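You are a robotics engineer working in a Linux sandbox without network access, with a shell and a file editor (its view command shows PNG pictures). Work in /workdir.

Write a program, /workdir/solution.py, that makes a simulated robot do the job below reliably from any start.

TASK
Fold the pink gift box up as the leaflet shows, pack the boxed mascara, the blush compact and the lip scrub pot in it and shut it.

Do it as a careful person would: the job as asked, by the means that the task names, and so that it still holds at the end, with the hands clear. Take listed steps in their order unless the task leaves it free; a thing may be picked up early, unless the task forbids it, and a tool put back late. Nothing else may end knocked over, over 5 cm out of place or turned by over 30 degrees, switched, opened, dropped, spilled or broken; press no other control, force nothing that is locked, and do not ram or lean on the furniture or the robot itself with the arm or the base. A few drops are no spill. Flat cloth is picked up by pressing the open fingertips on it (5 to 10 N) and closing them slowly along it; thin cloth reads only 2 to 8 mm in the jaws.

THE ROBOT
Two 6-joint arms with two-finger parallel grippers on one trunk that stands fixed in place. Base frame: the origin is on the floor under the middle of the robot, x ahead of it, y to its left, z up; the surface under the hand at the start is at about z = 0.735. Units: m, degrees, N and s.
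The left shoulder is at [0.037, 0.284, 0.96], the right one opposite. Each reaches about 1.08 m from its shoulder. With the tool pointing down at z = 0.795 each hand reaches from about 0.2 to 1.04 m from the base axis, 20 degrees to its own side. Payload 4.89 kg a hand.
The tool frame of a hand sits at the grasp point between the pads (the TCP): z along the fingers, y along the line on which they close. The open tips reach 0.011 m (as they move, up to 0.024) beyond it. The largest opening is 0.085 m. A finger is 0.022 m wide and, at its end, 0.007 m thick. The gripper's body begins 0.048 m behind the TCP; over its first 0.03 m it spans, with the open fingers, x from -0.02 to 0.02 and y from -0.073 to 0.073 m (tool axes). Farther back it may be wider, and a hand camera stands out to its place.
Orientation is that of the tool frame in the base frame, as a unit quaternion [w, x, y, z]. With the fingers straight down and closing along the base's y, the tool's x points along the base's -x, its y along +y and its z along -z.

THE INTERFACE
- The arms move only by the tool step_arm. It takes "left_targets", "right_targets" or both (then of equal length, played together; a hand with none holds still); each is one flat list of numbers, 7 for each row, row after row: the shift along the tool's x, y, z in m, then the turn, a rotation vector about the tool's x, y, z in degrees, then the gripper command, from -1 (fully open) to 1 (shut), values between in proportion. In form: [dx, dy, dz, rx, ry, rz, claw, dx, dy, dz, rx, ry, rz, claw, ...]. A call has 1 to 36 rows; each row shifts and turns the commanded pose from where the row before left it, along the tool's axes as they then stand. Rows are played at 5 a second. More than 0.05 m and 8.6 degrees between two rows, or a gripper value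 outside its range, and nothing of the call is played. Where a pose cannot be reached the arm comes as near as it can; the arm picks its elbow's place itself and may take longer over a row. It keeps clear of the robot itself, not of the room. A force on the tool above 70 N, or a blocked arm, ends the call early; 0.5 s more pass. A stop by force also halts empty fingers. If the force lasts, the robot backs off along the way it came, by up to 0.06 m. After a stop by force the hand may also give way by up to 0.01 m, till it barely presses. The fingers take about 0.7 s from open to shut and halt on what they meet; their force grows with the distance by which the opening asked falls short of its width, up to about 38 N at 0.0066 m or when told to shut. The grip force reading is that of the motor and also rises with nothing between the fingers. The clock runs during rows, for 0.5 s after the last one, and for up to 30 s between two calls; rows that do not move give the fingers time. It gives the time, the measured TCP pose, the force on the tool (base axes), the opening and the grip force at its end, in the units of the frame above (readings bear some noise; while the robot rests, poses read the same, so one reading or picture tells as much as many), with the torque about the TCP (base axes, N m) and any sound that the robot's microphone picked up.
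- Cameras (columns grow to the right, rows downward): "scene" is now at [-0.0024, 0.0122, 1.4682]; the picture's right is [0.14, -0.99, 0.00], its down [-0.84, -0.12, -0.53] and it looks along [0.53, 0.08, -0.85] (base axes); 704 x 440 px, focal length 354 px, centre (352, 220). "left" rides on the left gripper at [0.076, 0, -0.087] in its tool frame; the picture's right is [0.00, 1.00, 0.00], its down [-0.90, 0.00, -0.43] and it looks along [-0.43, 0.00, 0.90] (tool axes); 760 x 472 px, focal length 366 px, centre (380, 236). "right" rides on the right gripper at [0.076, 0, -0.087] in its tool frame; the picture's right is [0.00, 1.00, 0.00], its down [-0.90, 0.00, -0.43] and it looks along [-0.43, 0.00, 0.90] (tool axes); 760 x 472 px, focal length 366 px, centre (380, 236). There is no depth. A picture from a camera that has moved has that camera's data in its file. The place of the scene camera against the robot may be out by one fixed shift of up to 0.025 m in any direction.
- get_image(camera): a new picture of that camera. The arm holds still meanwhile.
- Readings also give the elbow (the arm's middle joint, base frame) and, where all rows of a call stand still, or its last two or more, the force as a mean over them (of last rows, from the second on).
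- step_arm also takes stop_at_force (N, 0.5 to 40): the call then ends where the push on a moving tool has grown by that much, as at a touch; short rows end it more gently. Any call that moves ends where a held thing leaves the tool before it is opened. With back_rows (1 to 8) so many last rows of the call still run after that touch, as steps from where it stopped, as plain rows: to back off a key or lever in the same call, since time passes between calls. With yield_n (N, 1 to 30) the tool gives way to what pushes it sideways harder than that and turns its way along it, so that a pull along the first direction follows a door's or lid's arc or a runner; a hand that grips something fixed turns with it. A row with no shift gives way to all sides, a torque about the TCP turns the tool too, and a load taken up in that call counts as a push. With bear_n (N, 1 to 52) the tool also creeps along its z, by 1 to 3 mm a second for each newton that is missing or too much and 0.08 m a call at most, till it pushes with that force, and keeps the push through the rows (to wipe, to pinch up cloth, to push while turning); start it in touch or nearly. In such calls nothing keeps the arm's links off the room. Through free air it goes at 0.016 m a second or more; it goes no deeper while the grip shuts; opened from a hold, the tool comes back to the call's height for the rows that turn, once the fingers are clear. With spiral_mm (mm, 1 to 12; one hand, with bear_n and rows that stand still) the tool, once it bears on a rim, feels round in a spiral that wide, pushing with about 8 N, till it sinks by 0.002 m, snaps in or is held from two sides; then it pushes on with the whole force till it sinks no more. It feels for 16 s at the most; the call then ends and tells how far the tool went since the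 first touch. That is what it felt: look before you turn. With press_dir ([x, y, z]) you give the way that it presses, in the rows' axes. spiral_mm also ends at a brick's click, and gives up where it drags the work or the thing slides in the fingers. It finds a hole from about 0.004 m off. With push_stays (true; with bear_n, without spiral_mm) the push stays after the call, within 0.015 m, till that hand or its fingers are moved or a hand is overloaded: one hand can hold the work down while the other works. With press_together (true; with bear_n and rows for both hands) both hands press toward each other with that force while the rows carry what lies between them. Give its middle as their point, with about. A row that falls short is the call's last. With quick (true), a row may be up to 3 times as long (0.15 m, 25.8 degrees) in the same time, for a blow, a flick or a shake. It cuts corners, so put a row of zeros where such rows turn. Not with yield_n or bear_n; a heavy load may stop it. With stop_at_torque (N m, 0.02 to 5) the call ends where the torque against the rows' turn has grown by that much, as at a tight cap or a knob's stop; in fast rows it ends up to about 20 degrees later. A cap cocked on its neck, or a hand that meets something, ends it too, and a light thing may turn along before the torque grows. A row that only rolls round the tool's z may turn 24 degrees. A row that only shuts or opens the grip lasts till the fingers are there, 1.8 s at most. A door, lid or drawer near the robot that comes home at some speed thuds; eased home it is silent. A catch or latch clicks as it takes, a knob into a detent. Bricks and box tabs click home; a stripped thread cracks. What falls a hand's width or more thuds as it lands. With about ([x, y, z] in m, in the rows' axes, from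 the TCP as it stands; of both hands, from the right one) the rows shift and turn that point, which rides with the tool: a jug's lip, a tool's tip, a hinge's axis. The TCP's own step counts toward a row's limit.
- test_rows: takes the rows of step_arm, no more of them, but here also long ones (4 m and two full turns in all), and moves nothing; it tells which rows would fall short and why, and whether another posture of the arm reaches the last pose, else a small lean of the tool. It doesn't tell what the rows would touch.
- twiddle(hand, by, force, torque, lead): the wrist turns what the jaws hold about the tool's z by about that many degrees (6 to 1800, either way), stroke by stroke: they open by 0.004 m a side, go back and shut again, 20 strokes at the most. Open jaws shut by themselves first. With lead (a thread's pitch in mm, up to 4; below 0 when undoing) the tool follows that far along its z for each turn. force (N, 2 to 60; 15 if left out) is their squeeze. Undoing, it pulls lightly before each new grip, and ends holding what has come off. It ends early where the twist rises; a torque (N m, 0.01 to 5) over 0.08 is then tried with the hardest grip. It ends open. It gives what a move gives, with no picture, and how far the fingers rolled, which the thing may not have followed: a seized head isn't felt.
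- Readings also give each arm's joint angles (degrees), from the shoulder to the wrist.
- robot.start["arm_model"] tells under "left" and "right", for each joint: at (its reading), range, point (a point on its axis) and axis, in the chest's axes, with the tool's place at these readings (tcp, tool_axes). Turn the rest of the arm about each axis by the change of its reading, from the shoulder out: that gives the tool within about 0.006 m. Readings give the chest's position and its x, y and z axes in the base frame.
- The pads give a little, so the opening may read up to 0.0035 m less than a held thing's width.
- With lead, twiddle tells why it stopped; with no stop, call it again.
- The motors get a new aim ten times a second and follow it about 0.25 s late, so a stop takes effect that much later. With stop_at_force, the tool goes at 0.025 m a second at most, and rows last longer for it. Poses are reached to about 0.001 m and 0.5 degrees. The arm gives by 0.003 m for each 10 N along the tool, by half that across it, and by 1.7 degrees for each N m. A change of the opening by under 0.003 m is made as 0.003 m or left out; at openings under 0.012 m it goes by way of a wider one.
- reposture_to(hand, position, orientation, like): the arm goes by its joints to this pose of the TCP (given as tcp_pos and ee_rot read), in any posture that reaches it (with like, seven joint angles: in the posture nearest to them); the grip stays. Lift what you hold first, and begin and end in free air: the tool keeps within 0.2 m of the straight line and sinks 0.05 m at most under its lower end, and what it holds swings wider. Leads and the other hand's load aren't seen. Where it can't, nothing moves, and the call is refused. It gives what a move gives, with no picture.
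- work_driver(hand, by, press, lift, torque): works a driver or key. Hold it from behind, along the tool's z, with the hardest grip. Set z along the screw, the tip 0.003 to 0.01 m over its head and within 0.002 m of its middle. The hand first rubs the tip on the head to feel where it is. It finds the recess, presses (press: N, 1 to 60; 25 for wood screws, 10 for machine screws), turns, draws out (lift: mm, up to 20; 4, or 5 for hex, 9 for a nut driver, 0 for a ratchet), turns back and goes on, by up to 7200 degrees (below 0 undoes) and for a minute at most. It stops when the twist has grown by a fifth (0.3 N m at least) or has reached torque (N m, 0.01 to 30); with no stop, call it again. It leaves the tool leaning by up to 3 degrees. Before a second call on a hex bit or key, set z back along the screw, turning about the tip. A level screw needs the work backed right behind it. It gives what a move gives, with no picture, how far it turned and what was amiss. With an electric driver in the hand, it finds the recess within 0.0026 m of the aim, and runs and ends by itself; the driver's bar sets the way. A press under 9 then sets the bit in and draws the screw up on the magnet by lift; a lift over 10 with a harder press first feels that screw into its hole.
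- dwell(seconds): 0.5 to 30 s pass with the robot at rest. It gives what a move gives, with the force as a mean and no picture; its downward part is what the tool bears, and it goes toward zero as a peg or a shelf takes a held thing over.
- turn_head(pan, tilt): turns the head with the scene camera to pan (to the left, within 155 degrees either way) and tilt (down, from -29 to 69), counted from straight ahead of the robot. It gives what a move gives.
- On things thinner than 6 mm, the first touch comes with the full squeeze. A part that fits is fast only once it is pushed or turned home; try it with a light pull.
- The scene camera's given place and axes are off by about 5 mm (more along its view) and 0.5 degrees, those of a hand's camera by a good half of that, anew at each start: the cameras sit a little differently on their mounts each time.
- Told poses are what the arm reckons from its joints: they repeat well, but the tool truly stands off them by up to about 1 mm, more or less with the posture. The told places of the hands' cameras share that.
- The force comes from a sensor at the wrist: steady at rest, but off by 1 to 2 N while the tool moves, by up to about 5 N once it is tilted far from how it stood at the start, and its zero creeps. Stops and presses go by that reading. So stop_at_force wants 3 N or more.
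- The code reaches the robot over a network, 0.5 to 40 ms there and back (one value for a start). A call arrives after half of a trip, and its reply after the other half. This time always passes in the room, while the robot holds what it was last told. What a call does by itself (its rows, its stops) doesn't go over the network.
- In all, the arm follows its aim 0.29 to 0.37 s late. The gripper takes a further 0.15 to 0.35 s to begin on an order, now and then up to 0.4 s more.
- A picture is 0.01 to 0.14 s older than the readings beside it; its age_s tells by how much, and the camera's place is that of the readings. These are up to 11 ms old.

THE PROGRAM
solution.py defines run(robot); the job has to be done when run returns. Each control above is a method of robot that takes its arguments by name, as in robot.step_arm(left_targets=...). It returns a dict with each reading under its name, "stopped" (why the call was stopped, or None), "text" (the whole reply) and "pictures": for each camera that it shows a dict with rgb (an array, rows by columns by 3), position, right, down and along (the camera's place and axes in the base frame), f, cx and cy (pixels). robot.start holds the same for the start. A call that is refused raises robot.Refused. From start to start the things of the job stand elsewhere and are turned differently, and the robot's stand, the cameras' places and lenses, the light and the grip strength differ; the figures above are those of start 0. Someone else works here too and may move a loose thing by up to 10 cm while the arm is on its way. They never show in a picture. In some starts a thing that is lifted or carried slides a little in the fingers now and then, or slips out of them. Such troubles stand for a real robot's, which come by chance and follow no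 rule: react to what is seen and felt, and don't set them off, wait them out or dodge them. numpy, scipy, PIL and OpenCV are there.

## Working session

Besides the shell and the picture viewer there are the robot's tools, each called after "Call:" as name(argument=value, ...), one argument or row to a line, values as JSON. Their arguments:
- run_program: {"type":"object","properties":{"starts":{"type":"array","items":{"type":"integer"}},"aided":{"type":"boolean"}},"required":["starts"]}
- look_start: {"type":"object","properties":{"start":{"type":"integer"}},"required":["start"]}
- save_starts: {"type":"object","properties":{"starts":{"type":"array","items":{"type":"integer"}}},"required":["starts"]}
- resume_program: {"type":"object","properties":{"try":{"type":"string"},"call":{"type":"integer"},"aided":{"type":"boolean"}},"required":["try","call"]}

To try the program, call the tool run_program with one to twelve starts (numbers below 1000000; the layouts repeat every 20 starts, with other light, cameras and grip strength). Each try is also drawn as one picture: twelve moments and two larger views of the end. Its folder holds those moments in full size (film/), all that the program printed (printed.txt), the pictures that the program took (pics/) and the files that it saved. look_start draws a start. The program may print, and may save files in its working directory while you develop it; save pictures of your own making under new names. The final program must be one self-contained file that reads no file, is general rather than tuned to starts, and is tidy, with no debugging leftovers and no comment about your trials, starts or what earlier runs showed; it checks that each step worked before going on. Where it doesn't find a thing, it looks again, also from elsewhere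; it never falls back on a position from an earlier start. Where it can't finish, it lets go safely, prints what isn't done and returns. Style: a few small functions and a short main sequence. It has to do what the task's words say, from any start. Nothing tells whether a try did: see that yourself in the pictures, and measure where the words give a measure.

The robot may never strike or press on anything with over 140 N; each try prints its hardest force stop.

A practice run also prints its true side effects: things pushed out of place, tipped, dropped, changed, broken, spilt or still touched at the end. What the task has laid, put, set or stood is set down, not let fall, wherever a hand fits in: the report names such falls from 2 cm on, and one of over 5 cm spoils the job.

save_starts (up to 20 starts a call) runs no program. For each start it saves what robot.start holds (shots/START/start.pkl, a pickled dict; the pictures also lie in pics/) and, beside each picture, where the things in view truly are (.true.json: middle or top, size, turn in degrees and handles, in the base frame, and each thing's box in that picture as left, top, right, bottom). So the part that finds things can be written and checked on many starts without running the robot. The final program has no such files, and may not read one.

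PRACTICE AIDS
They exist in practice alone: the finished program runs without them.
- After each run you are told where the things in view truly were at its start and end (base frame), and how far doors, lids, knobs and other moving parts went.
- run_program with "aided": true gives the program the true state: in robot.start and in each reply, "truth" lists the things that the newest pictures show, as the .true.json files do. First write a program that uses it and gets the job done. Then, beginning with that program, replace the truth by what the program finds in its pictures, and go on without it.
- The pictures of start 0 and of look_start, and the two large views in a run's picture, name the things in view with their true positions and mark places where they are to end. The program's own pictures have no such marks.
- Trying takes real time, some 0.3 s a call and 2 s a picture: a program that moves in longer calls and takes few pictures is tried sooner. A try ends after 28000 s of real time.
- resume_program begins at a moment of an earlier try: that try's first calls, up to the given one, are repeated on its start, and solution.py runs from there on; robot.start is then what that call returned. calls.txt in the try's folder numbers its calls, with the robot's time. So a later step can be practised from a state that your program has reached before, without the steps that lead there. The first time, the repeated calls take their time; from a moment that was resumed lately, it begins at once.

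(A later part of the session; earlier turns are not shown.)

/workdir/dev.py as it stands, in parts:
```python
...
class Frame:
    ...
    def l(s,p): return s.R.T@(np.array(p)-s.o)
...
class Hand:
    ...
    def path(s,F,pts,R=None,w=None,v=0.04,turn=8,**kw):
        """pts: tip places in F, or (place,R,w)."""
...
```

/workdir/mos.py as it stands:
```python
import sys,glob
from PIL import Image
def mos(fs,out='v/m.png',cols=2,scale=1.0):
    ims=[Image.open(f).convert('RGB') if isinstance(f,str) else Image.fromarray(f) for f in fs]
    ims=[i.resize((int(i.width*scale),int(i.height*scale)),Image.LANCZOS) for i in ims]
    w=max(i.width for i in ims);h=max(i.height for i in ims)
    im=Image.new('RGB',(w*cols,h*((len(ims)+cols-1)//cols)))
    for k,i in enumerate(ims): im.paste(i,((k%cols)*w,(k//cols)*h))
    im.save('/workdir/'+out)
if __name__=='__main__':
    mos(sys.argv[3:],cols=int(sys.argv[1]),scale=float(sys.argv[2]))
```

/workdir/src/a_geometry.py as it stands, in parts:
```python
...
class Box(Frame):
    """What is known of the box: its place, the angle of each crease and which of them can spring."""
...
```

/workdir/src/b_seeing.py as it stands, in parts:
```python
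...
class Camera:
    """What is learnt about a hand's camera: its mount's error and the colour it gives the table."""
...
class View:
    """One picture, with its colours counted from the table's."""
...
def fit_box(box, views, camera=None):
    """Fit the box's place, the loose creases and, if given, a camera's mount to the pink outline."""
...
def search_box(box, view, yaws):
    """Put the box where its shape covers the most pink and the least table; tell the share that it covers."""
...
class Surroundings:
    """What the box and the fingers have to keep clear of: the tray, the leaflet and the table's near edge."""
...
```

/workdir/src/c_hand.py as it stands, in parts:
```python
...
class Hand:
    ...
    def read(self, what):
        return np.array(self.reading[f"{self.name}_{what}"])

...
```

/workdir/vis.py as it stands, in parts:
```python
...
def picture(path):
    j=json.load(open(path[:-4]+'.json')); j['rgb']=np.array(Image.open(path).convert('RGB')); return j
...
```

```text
truly, parts that move: pink gift box right back ear turns from 90 (shut) to 0 (open) degrees: 0 at the start, -77.3 to 150.8 on the way, 89.5 at the end; pink gift box back wall turns from 90 (shut) to 0 (open) degrees: -0 at the start, -0.1 to 90.5 on the way, 87.5 at the end; pink gift box right side turns from 90 (shut) to 0 (open) degrees: -0 at the start, -0 to 160.5 on the way, 91.4 at the end; pink gift box right lid wing turns from 90 (shut) to 0 (open) degrees: 0 at the start, 0 to 169.7 on the way, 100.9 at the end; pink gift box lid turns from 90 (shut) to 0 (open) degrees: -0 at the start, -0.8 to 93.4 on the way, 93.4 at the end; pink gift box right front ear turns from 90 (shut) to 0 (open) degrees: -0 at the start, -77.3 to 153.5 on the way, 89.6 at the end; pink gift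 box front wall turns from 90 (shut) to 0 (open) degrees: -0 at the start, -0 to 90.6 on the way, 89.4 at the end; pink gift box left back ear turns from 90 (shut) to 0 (open) degrees: 0 at the start, -76.6 to 153.5 on the way, 89.8 at the end

start 137: the program ran to its end; ended at 1185 s after 696 calls; force stops 0; side effects: none; picture: runs/068_start137/film.png
truly, at the start (base frame, m): pink gift box middle [0.41, 0.139, 0.736], turned 17.0 degrees; boxed mascara middle [0.464, -0.153, 0.749], turned -97.0 degrees; pink gift box inside top [0.409, 0.141, 0.738], turned 17.0 degrees; blush compact middle [0.392, -0.126, 0.748], turned -114.0 degrees; lip scrub pot middle [0.314, -0.136, 0.749], turned -93.0 degrees; gift box leaflet middle [0.693, 0.144, 0.868], turned -74.0 degrees; spares tray middle [0.387, -0.137, 0.743], turned -102.0 degrees; pink gift box right back ear middle [0.488, 0.257, 0.736], turned to 0.0 degrees (shut 90.0, open 0.0); pink gift box inner wall middle [0.452, -0.001, 0.736], turned to 0.0 degrees (shut 90.0, open 0.0); pink gift box right lid wing middle [0.452, 0.34, 0.736], turned to 0.0 degrees (shut 90.0, open 0.0); pink gift box right side middle [0.514, 0.17, 0.736], turned to -0.0 degrees (shut 90.0, open 0.0); pink gift box wall top middle [0.444, 0.025, 0.736], turned to -0.0 degrees (shut 90.0, open 0.0); pink gift box front wall middle [0.436, 0.052, 0.736], turned to -0.0 degrees (shut 90.0, open 0.0); pink gift box right front ear middle [0.54, 0.082, 0.736], turned to -0.0 degrees (shut 90.0, open 0.0); pink gift box back wall middle [0.384, 0.227, 0.736], turned to -0.0 degrees (shut 90.0, open 0.0); pink gift box left front ear middle [0.332, 0.02, 0.736], turned to -0.0 degrees (shut 90.0,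 open 0.0)
truly, at the end (base frame, m): pink gift box middle [0.395, 0.144, 0.736], turned 7.0 degrees; pink gift box inside top [0.395, 0.146, 0.738], turned 7.0 degrees; pink gift box lid middle [0.395, 0.151, 0.785], turned to 93.1 degrees (shut 90.0, open 0.0); pink gift box back wall middle [0.388, 0.211, 0.761], turned to 87.5 degrees (shut 90.0, open 0.0); pink gift box wall top middle [0.403, 0.081, 0.785], turned to 93.2 degrees (shut 90.0, open 0.0); pink gift box right back ear middle [0.444, 0.213, 0.76], turned to 89.5 degrees (shut 90.0, open 0.0); pink gift box right lid wing middle [0.471, 0.157, 0.767], turned to 99.2 degrees (shut 90.0, open 0.0); pink gift box left back ear middle [0.332, 0.201, 0.761], turned to 89.5 degrees (shut 90.0, open 0.0); pink gift box right side middle [0.478, 0.154, 0.761], turned to 91.4 degrees (shut 90.0, open 0.0); pink gift box left lid wing middle [0.318, 0.139, 0.767], turned to 97.1 degrees (shut 90.0, open 0.0); pink gift box lid flap middle [0.402, 0.089, 0.764], turned to 86.6 degrees (shut 90.0, open 0.0); pink gift box inner wall middle [0.402, 0.085, 0.761], turned to 86.0 degrees (shut 90.0, open 0.0); pink gift box left side middle [0.312, 0.134, 0.761], turned to 90.1 degrees (shut 90.0, open 0.0); pink gift box front wall middle [0.403, 0.078, 0.761], turned to 89.4 degrees (shut 90.0, open 0.0); pink gift box right front ear middle [0.457, 0.087, 0.76], turned to 89.6 degrees (shut 90.0, open 0.0); pink gift box left front ear middle [0.348, 0.075, 0.761], turned to 89.6 degrees (shut 90.0, open 0.0)
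truly, parts that move: pink gift box right back ear turns from 90 (shut) to 0 (open) degrees: 0 at the start, -77.5 to 150.2 on the way, 89.5 at the end; pink gift box inner wall turns from 90 (shut) to 0 (open) degrees: 0 at the start, 0 to 109.6 on the way, 86 at the end; pink gift box right lid wing turns from 90 (shut) to 0 (open) degrees: 0 at the start, 0 to 167 on the way, 99.2 at the end; pink gift box right side turns from 90 (shut) to 0 (open) degrees: -0 at the start, -0 to 160.5 on the way, 91.4 at the end; pink gift box wall top turns from 90 (shut) to 0 (open) degrees: -0 at the start, -0 to 97.8 on the way, 93.2 at the end; pink gift box front wall turns from 90 (shut) to 0 (open) degrees: -0 at the start, -0 to 90.6 on the way, 89.4 at the end; pink gift box right front ear turns from 90 (shut) to 0 (open) degrees: -0 at the start, -77.6 to 150.3 on the way, 89.6 at the end; pink gift box back wall turns from 90 (shut) to 0 (open) degrees: -0 at the start, -0.1 to 90.5 on the way, 87.5 at the end
```

```bash
cd /workdir; cp solution.py final_068.py
python - <<'E'
import glob
from PIL import Image
def last(run,k):
    fs=sorted(glob.glob(f'/workdir/runs/{run}/pics/*.png'),key=lambda f:int(f.split('/')[-1].split('_')[0])); return fs[-k:]
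fs=[last('068_start128',1)[0],last('068_start139',1)[0]]+[last('068_start139',9)[0]]+[last('068_start129',1)[0]]
print(fs); W=Image.new('RGB',(1520,944))
for i,f in enumerate(fs): W.paste(Image.open(f),(760*(i%2),472*(i//2)))
W.save('/workdir/v/a1.png')
E
tail -75 runs/068_start129/calls.txt | awk '{printf "%s:%s:%s ",$1,$2,$4}'
```

```text
['/workdir/runs/068_start128/pics/632_right.png', '/workdir/runs/068_start139/pics/592_right.png', '/workdir/runs/068_start139/pics/546_right.png', '/workdir/runs/068_start129/pics/752_right.png']
621:1039.6:test_rows 622:1041.1:step_arm 623:1042.9:step_arm 624:1044.7:step_arm 625:1045.7:dwell 626:1045.7:get_image 627:1046.4:test_rows 628:1048.8:step_arm 629:1051.4:step_arm 630:1053.1:step_arm 631:1054.4:step_arm 632:1055.6:step_arm 633:1057.1:step_arm 634:1058.5:step_arm 635:1060.0:step_arm 636:1061.5:step_arm 637:1063.1:step_arm 638:1064.4:step_arm 639:1066.2:step_arm 640:1067.2:dwell 641:1067.2:get_image 642:1069.1:step_arm 643:1070.1:dwell 644:1070.2:get_image 645:1070.6:test_rows 646:1074.5:step_arm 647:1079.2:step_arm 648:1082.4:step_arm 649:1090.9:dwell 650:1094.4:step_arm 651:1095.4:step_arm 652:1097.1:step_arm 653:1098.1:dwell 654:1098.1:get_image 655:1100.5:step_arm 656:1101.5:dwell 657:1101.5:get_image 658:1101.9:test_rows 659:1105.8:step_arm 660:1110.4:step_arm 661:1113.7:step_arm 662:1122.2:dwell 663:1125.6:step_arm 664:1126.7:step_arm 665:1128.3:step_arm 666:1129.4:dwell 667:1129.4:get_image 668:1131.6:step_arm 669:1132.6:dwell 670:1132.6:get_image 671:1133.0:test_rows 672:1136.9:step_arm 673:1141.6:step_arm 674:1144.8:step_arm 675:1153.3:dwell 676:1156.8:step_arm 677:1157.8:step_arm 678:1159.5:step_arm 679:1160.5:dwell 680:1160.5:get_image 681:1162.7:step_arm 682:1163.7:dwell 683:1163.7:get_image 684:1164.2:test_rows 685:1168.1:step_arm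 686:1172.8:step_arm 687:1176.0:step_arm 688:1184.5:dwell 689:1188.0:step_arm 690:1189.1:step_arm 691:1190.7:step_arm 692:1191.7:dwell 693:1191.7:get_image 694:1194.0:step_arm 695:1195.3:step_arm 
```

View /workdir/v/a1.png

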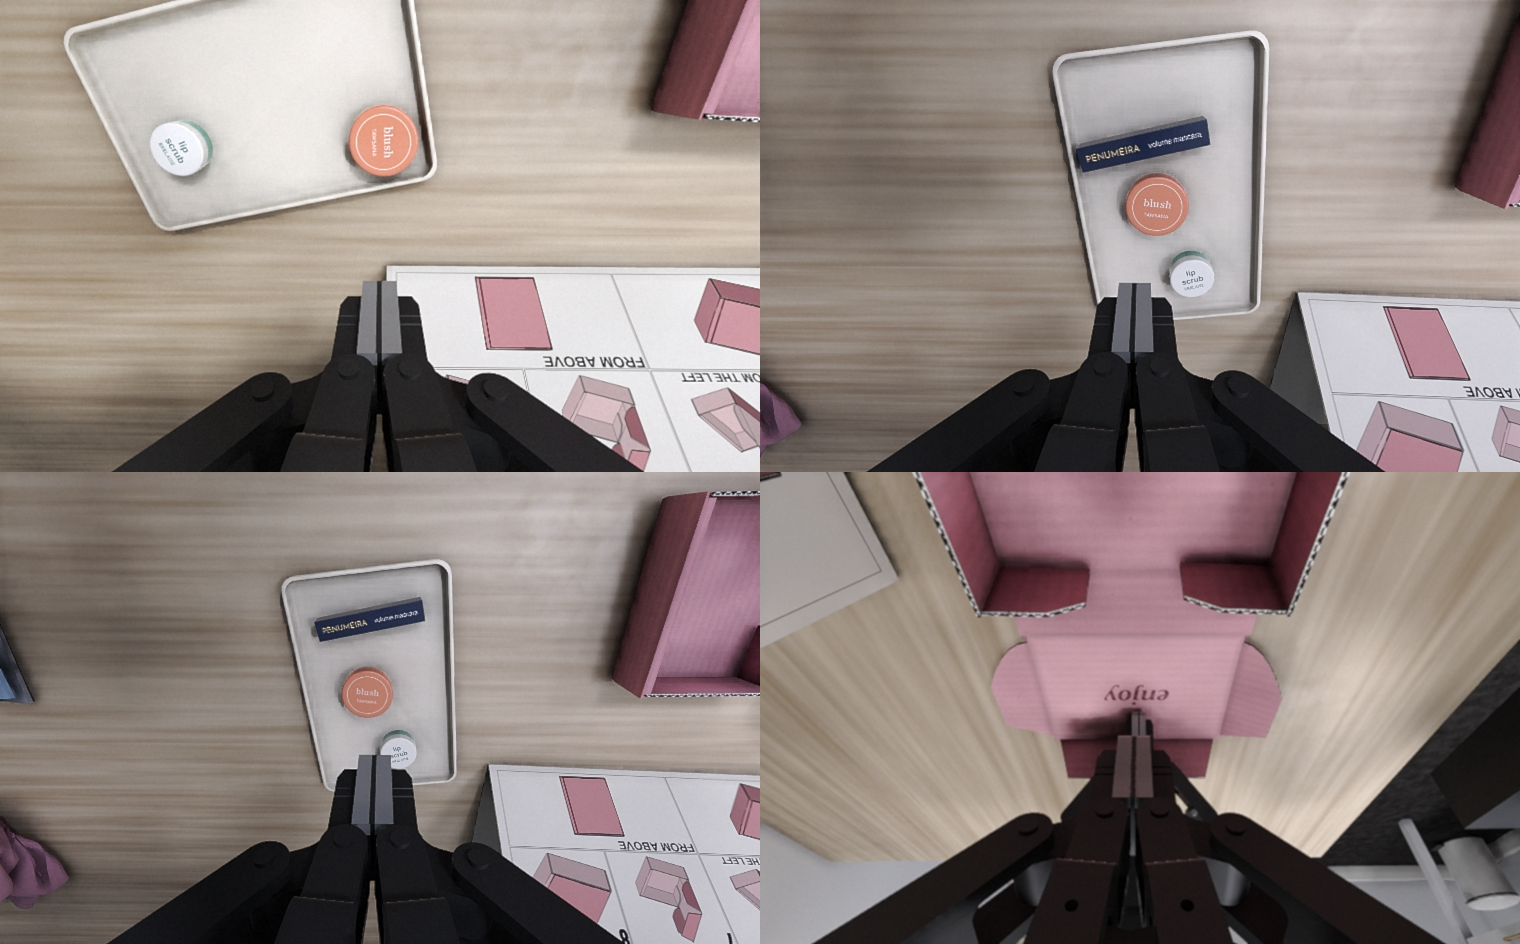

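```bash
cd /workdir; cat > off.py <<'E'
"""offline replay of the calibration of a final-build run"""
import os; os.environ['OMP_NUM_THREADS']='1'
from vis import *
def pics(run):
    calls=[l.split() for l in open(f'/workdir/runs/{run}/calls.txt')]; imgs=[int(c[0]) for c in calls if c[-1]=='get_image' and c[0].isdigit()]
    fs=sorted(glob.glob(f'/workdir/runs/{run}/pics/*.png'),key=lambda f:int(f.split('/')[-1].split('_')[0])); return list(zip(imgs,fs[-len(imgs):]))
def calib(run):
    P=pics(run); cams={'left':Camera(),'right':Camera()}; V=[View(picture(f),cams['left' if 'left' in f else 'right']) for n,f in P[:13]]
    b=Box(0.45,0.28,0); search_box(b,V[2],range(0,360,5)); fit_box(b,V[2:3]); fit_box(b,V[3:8],cams['left']); fit_box(b,V[8:13],cams['right'])
    return cams,Surroundings(V),b
E
python - <<'E'
import sys; sys.path.insert(0,'/workdir')
from off import *
for run,lo in (('068_start129',600),('068_start122',430)):
    P=[p for p in pics(run) if p[0]>lo and 'right' in p[1]][:12]; print([p[0] for p in P])
    W=Image.new('RGB',(4*480,3*260))
    for i,(n,f) in enumerate(P):
        im=np.array(Image.open(f).convert('RGB').crop((140,60,620,320))); cv2.putText(im,str(n),(5,20),0,.7,(255,255,0),2); W.paste(Image.fromarray(im),(480*(i%4),260*(i//4)))
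    W.save(f'/workdir/v/{run}.png')
E
```

```text
[620, 626, 641, 644, 654, 657, 667, 670, 680, 683, 693]
[440, 443, 462, 468, 480, 483, 495, 498, 510, 513, 525, 532]
```

View /workdir/v/068_start129.png

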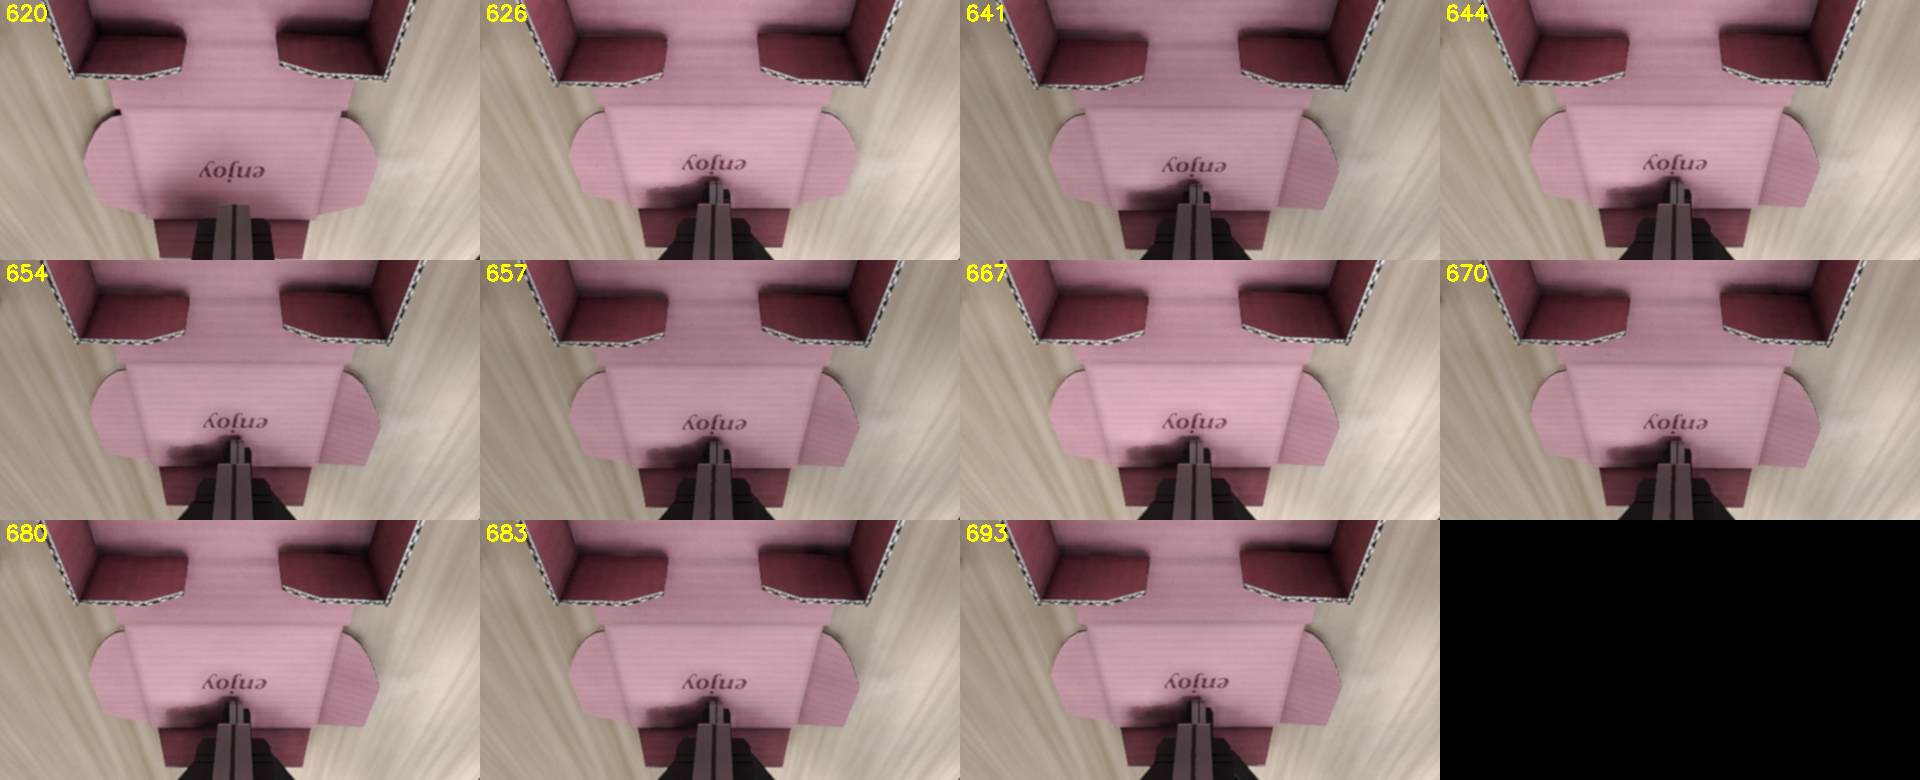

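```bash
cd /workdir; cat > felt.py <<'E'
import re,sys,numpy as np
E={'left side':(0,-1,133.5),'right side':(0,1,133.5),'flap':(1,1,279.2),'left wing':(0,-1,120.8),'right wing':(0,1,120.8)}; K={'left side':'LS','right side':'RS','flap':'FL','left wing':'LW','right wing':'RW'}
R={k:[] for k in E}
for run in sys.argv[1:]:
    L=open(f'runs/{run}/log.txt').read().split('\n'); last=0
    for i,l in enumerate(L):
        m=re.search(r'look [lr] (left side|right side|flap|left wing|right wing) .*err\((.*?),(.*?),',l)
        if ' look ' in l:
            seg=L[last:i]; last=i
            P=[s for s in seg if ' press ' in s]
            if m and len(P)>=3:
                ax,sg,e=E[m[1]]; p=[np.array(re.search(r'press \[(.*?)\]',s)[1].split(),float) for s in P]; flat=[q for q in p if q[2]<p[0][2]+2][-1]
                a=re.search(K[m[1]]+r'=(-?\d+)(/-?\d+)?',l); mx=max([int(x) for s in seg for x in re.findall(K[m[1]]+r'=(\d+)',s)] or [0])
                R[m[1]].append(f"{run[9:]}:felt{sg*flat[ax]-e-3:+.1f} vis{-sg*float(m[2+ax]):+.1f} max{mx} {a[0][3:]}")
for k,v in R.items(): print(k,' | '.join(v),'\n')
E
python felt.py $(ls runs | grep -E "^06[67]_"); awk '/== 6/,/== 7/' runs/067_start9/log.txt | cut -c1-140 | tail -58
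```

```text
left side 11:felt+0.9 vis-0.1 max22 6/6 | 11:felt+2.1 vis-0.4 max57 25/25 | 12:felt+0.1 vis-1.2 max50 20/21 | 13:felt+1.7 vis+1.0 max48 19/20 | 14:felt-0.2 vis-1.2 max21 7/8 | 14:felt+6.2 vis-1.0 max59 26/26 | 15:felt+0.9 vis-0.4 max10 2/2 | 15:felt+1.3 vis-0.1 max54 21/23 | 16:felt-0.8 vis-1.7 max51 21/22 | 17:felt-0.5 vis-1.7 max20 5/6 | 17:felt+5.0 vis-1.6 max57 23/25 | 18:felt-0.3 vis-1.1 max22 4/6 | 18:felt+5.6 vis-0.9 max48 17/20 | 2:felt+2.2 vis+0.9 max48 19/20 | 4:felt-1.3 vis-2.1 max23 4/5 | 4:felt+5.0 vis-1.8 max50 19/21 | 6:felt-0.5 vis+0.2 max50 20/21 | 9:felt-0.6 vis-1.2 max49 21/21 

right side 11:felt+0.7 vis+0.4 max25 6/7 | 11:felt+6.7 vis+0.1 max60 27/27 | 12:felt+2.5 vis+0.9 max53 23/23 | 13:felt+0.5 vis-0.7 max54 24/24 | 14:felt+2.2 vis+0.8 max24 6/6 | 14:felt+7.6 vis+1.0 max59 26/26 | 15:felt+1.4 vis+0.4 max52 23/22 | 16:felt+2.0 vis+1.5 max52 22/23 | 17:felt+3.0 vis+2.0 max53 22/23 | 18:felt+2.2 vis+1.1 max26 6/7 | 18:felt+7.2 vis+1.1 max60 24/27 | 2:felt-0.3 vis-1.1 max52 22/23 | 4:felt+3.1 vis+1.6 max13 4/4 | 4:felt+3.5 vis+1.8 max60 26/27 | 6:felt+0.6 vis+0.1 max54 23/23 | 9:felt+2.8 vis+0.7 max54 22/23 

flap 11:felt+0.5 vis-0.3 max50 20/22 | 12:felt+2.6 vis+1.2 max51 21/22 | 13:felt+2.3 vis+1.1 max50 20/22 | 14:felt+2.2 vis+1.0 max51 21/22 | 15:felt+1.5 vis+0.6 max51 20/22 | 16:felt+1.3 vis-0.1 max52 21/22 | 17:felt+2.5 vis+0.5 max52 21/22 | 18:felt+1.2 vis+0.0 max50 19/21 | 2:felt+0.8 vis-0.4 max51 21/22 | 4:felt+2.0 vis+0.7 max52 20/22 | 6:felt+2.9 vis+1.7 max51 20/22 | 9:felt+1.6 vis+0.5 max51 20/22 

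left wing 11:felt+1.7 vis-0.6 max21 4/4 | 11:felt+1.9 vis-0.8 max56 24/25 | 12:felt+0.0 vis-1.3 max53 23/24 | 13:felt+2.3 vis+0.0 max51 20/22 | 14:felt+0.4 vis-1.8 max52 22/22 | 15:felt+0.6 vis-0.9 max53 21/23 | 16:felt-0.4 vis-2.3 max54 23/24 | 17:felt-0.3 vis-1.2 max53 22/23 | 18:felt+0.7 vis-1.7 max10 4/4 | 18:felt+1.0 vis-1.2 max58 25/26 | 2:felt+2.7 vis+1.1 max51 21/22 | 4:felt-0.1 vis-1.9 max9 4/4 | 4:felt+0.4 vis-1.6 max57 25/26 | 6:felt+1.0 vis+0.4 max56 23/25 | 9:felt+0.1 vis-1.1 max54 24/24 

right wing 11:felt+1.1 vis+0.9 max13 4/2 | 11:felt+1.0 vis+0.8 max14 7/6 | 11:felt+1.1 vis+1.1 max62 29/29 | 12:felt+2.1 vis+1.4 max55 24/24 | 13:felt+1.2 vis+0.1 max57 25/25 | 14:felt+2.0 vis+1.9 max12 7/4 | 14:felt+2.7 vis+1.9 max59 26/27 | 15:felt+1.8 vis+1.1 max12 9/4 | 15:felt+2.5 vis+0.9 max60 27/27 | 16:felt+2.6 vis+2.3 max57 25/25 | 17:felt+2.8 vis+1.1 max55 25/24 | 18:felt+2.0 vis+1.1 max12 7/4 | 18:felt+2.1 vis+1.2 max58 27/26 | 2:felt+0.2 vis-1.2 max56 26/25 | 4:felt+2.7 vis+1.8 max12 5/3 | 4:felt+3.1 vis+1.7 max60 27/27 | 6:felt+1.6 vis-0.5 max55 24/24 | 9:felt+2.4 vis+1.3 max57 24/26 

      #677 r wait [-59.1 180.2  14. ] F[-0.4  0.3  3.1] w0.0 g19.1 
      #678 r move [-109.3  180.8   45. ] F[-0.5 -0.3 -1. ] w0.0 g19.6 LW=97
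      #679 r move [-108.8  180.3  110.4] F[-0.4 -0.  -0.9] w0.0 g19.1 
      #680 r move [  0.2  69.5 140.1] F[-0.2  0.4 -0.5] w0.0 g18.3 
      #681 r wait [  0.1  69.9 140.8] F[-0.6  0.4 -0.2] w0.0 g19.2 
 #682 1157s look r left wing (0.461,0.246,-0.4) a=0.96/236 err(-1.2,-0.9,-0.1) BW=3/7 B=5 FL=74/78 LBE=93/93 LW=96/97 LID=2/-0 RBE=90/90
      #683 r move [ -0.1  70.4 140.2] F[-0.8  0.3 -0.4] w0.0 g18.8 
      #684 r wait [  0.3  70.  139.8] F[-0.5 -0.  -0.6] w0.0 g19.4 
 #685 1161s look r  (0.461,0.246,-0.4) a=0.97/234 err(-1.0,-1.0,-0.1) BW=4/7 B=5 FL=74/78 LBE=92/93 LW=96/97 LID=1/-0 RBE=90/90
 #693 slide [ 0.461  0.246 -0.365] -> [ 0.46   0.22  -0.365] tests 70 [[0.0, 0.2], [0.0, -0.0]]
      #694 l move [ -0.6 198.4  17.6] F[-0.2 -2.   0.9] w0.0 g21.2 
      #695 l move [ -0.4 197.7 110. ] F[-0.7 -1.   0.8] w0.0 g20.9 
      #696 r move [  0.7  -4.4 109.4] F[-0.4 -0.2 -0.6] w0.0 g19.1 
      #697 l move [  0.5 199.3 110.5] F[ 0.7 -2.4  1.2] w0.0 g21.3 
      #698 l move [  0.1 200.   12.6] F[ 0.8 -1.8  0.9] w0.0 g20.7 
      #699 l press [  0.4 200.1   7. ] F[ 2.  -3.9  9.6] w0.0 g16.3 
      #700 r move [ 0.4 -4.5 12.2] F[-0.5  0.2 -0.1] w0.0 g16.2 
      #701 r press [ 0.3 -4.7  7.1] F[-2.1 -1.8  9.9] w0.0 g15.9 
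      #703 r move [-0.2 -8.3 19.7] F[-0.2 -0.  -1.1] w0.0 g18.8 
      #704 r move [ -0.2  -8.2 110.3] F[-0.5 -0.2 -0.3] w0.0 g19.6 BW=2
      #705 l move [ -0.2 195.   27.8] F[ 0.7 -2.   0.4] w0.0 g21.0 BW=5
      #706 l move [ -0.4 195.  110. ] F[ 0.7 -2.3  0.6] w0.0 g20.5 
      #707 l move [ -0.2 199.7 109.8] F[ 0.2 -2.3  0.8] w0.0 g20.7 
      #708 r move [ -0.6  69.1 140.5] F[-0.5 -0.1 -0.3] w0.0 g18.5 
      #709 r move [ -0.6  69.  140.5] F[-0.3 -0.2 -0.1] w0.0 g19.0 
      #710 r wait [ -0.6  69.  140.5] F[-0.5 -0.  -0.4] w0.0 g18.4 
 #711 1188s look r  (0.460,0.222,-0.5) a=0.85/228 err(-2.2,-1.8,-0.3) BW=4/5 FL=75/78 LBE=93/93 LW=97/97 LID=1/-0 RBE=90/90
      #713 l move [ -0.1 200.   11.8] F[ 0.8 -1.7  0.6] w0.0 g20.7 
      #714 l press [ -0.3 200.    6.6] F[-5.5 -5.9 35.9] w0.0 g16.4 
      #715 r move [ -0.1  70.  139.8] F[-0.6 -0.4 -0.6] w0.0 g18.8 
      #716 r wait [ -0.1  70.  139.8] F[-0.4 -0.2 -0.5] w0.0 g19.3 
 #717 1194s look r  (0.461,0.224,-0.2) a=0.94/236 err(-1.1,-0.2,-0.2) BW=0/5 B=3 FL=75/78 LBE=93/93 LW=95/97 LID=3/-0 RBE=90/90
      #719 r move [133.2 188.9   8.5] F[-0.2  0.1 -0.4] w0.0 g18.8 
      #720 r move [132.8 189.4   4.6] F[0.7 0.3 1.2] w0.0 g18.8 
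      #721 r move [129.  189.7   4.6] F[ 0.8 -0.7  0.2] w0.0 g19.1 
      #722 r press [126.2 188.9   5. ] F[12.9  3.1  0.8] w0.0 g19.4 
      #723 r press [124.4 189.1  13.2] F[13.3  3.6 -0.7] w0.0 g19.2 RW=13
      #724 r press [120.5 189.1  22.3] F[11.2  2.5  0.9] w0.0 g19.2 RW=26
      #725 r press [115.  189.   30.8] F[11.1  2.3  4.6] w0.0 g19.0 RW=42
      #726 r press [106.8 189.1  38.3] F[8.8 0.1 7. ] w0.0 g18.7 RW=57
      #727 r move [127.3 189.2  33.1] F[-0.2  0.3  0. ] w0.0 g19.1 RW=26
      #728 r move [128.1 189.3 110.1] F[-0.5 -0.2 -0.7] w0.0 g18.2 
      #729 r move [ -0.2  70.1 140.1] F[ 0.  -0.1 -0.1] w0.0 g18.7 
      #730 r wait [  0.   70.3 140.3] F[ 0.1  0.4 -0.4] w0.0 g19.2 
 #731 1215s look r right wing (0.461,0.224,-0.3) a=0.96/238 err(-1.3,0.1,-0.3) BW=1/5 B=2 FL=76/78 LBE=93/93 LW=96/97 LID=2/-0 RBE=90/90 RW=
      #732 r move [  0.2  69.9 140. ] F[-0.5  0.2 -0.1] w0.0 g18.7 
      #733 r wait [  0.3  69.9 140. ] F[-0.4 -0.  -0.2] w0.0 g18.7 
 #734 1218s look r  (0.461,0.224,-0.3) a=0.95/236 err(-1.4,-0.1,-0.3) BW=1/5 B=2 FL=76/78 LBE=93/93 LW=96/97 LID=1/-0 RBE=90/90 RW=24/26
      #736 r move [136.8 189.5   5. ] F[-0.3  0.1 -0.3] w0.0 g19.2 
      #737 r move [ 72.9 179.9  29.1] F[ 3.1 -0.6  0.2] w0.0 g19.1 RW=124
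      #738 r move [ 59.8 180.6  14.1] F[0.6 0.2 3.2] w0.0 g19.2 RW=164
      #739 r wait [ 59.8 180.7  13.1] F[0.6 0.  2.8] w0.0 g19.4 RW=166
      #740 r move [108.5 180.6  45.6] F[-0.1  0.1 -0.8] w0.0 g19.1 RW=99
      #741 r move [108.1 180.8 109.9] F[-0.9  0.2 -0.2] w0.0 g18.8 
      #742 r move [ -1.4  70.1 140.4] F[-0.3 -0.2  0. ] w0.0 g19.1 
      #743 r wait [ -1.   70.1 140.6] F[-0.7 -0.3 -0.5] w0.0 g19.3 
 #744 1247s look r right wing (0.461,0.224,-0.3) a=0.96/224 err(-1.3,0.2,-0.1) BW=1/5 B=2 FL=76/78 LBE=93/93 LW=96/97 LID=1/-0 RBE=90/90 RW=
== 7 standing the lid up #744 1247s real 1446s
```

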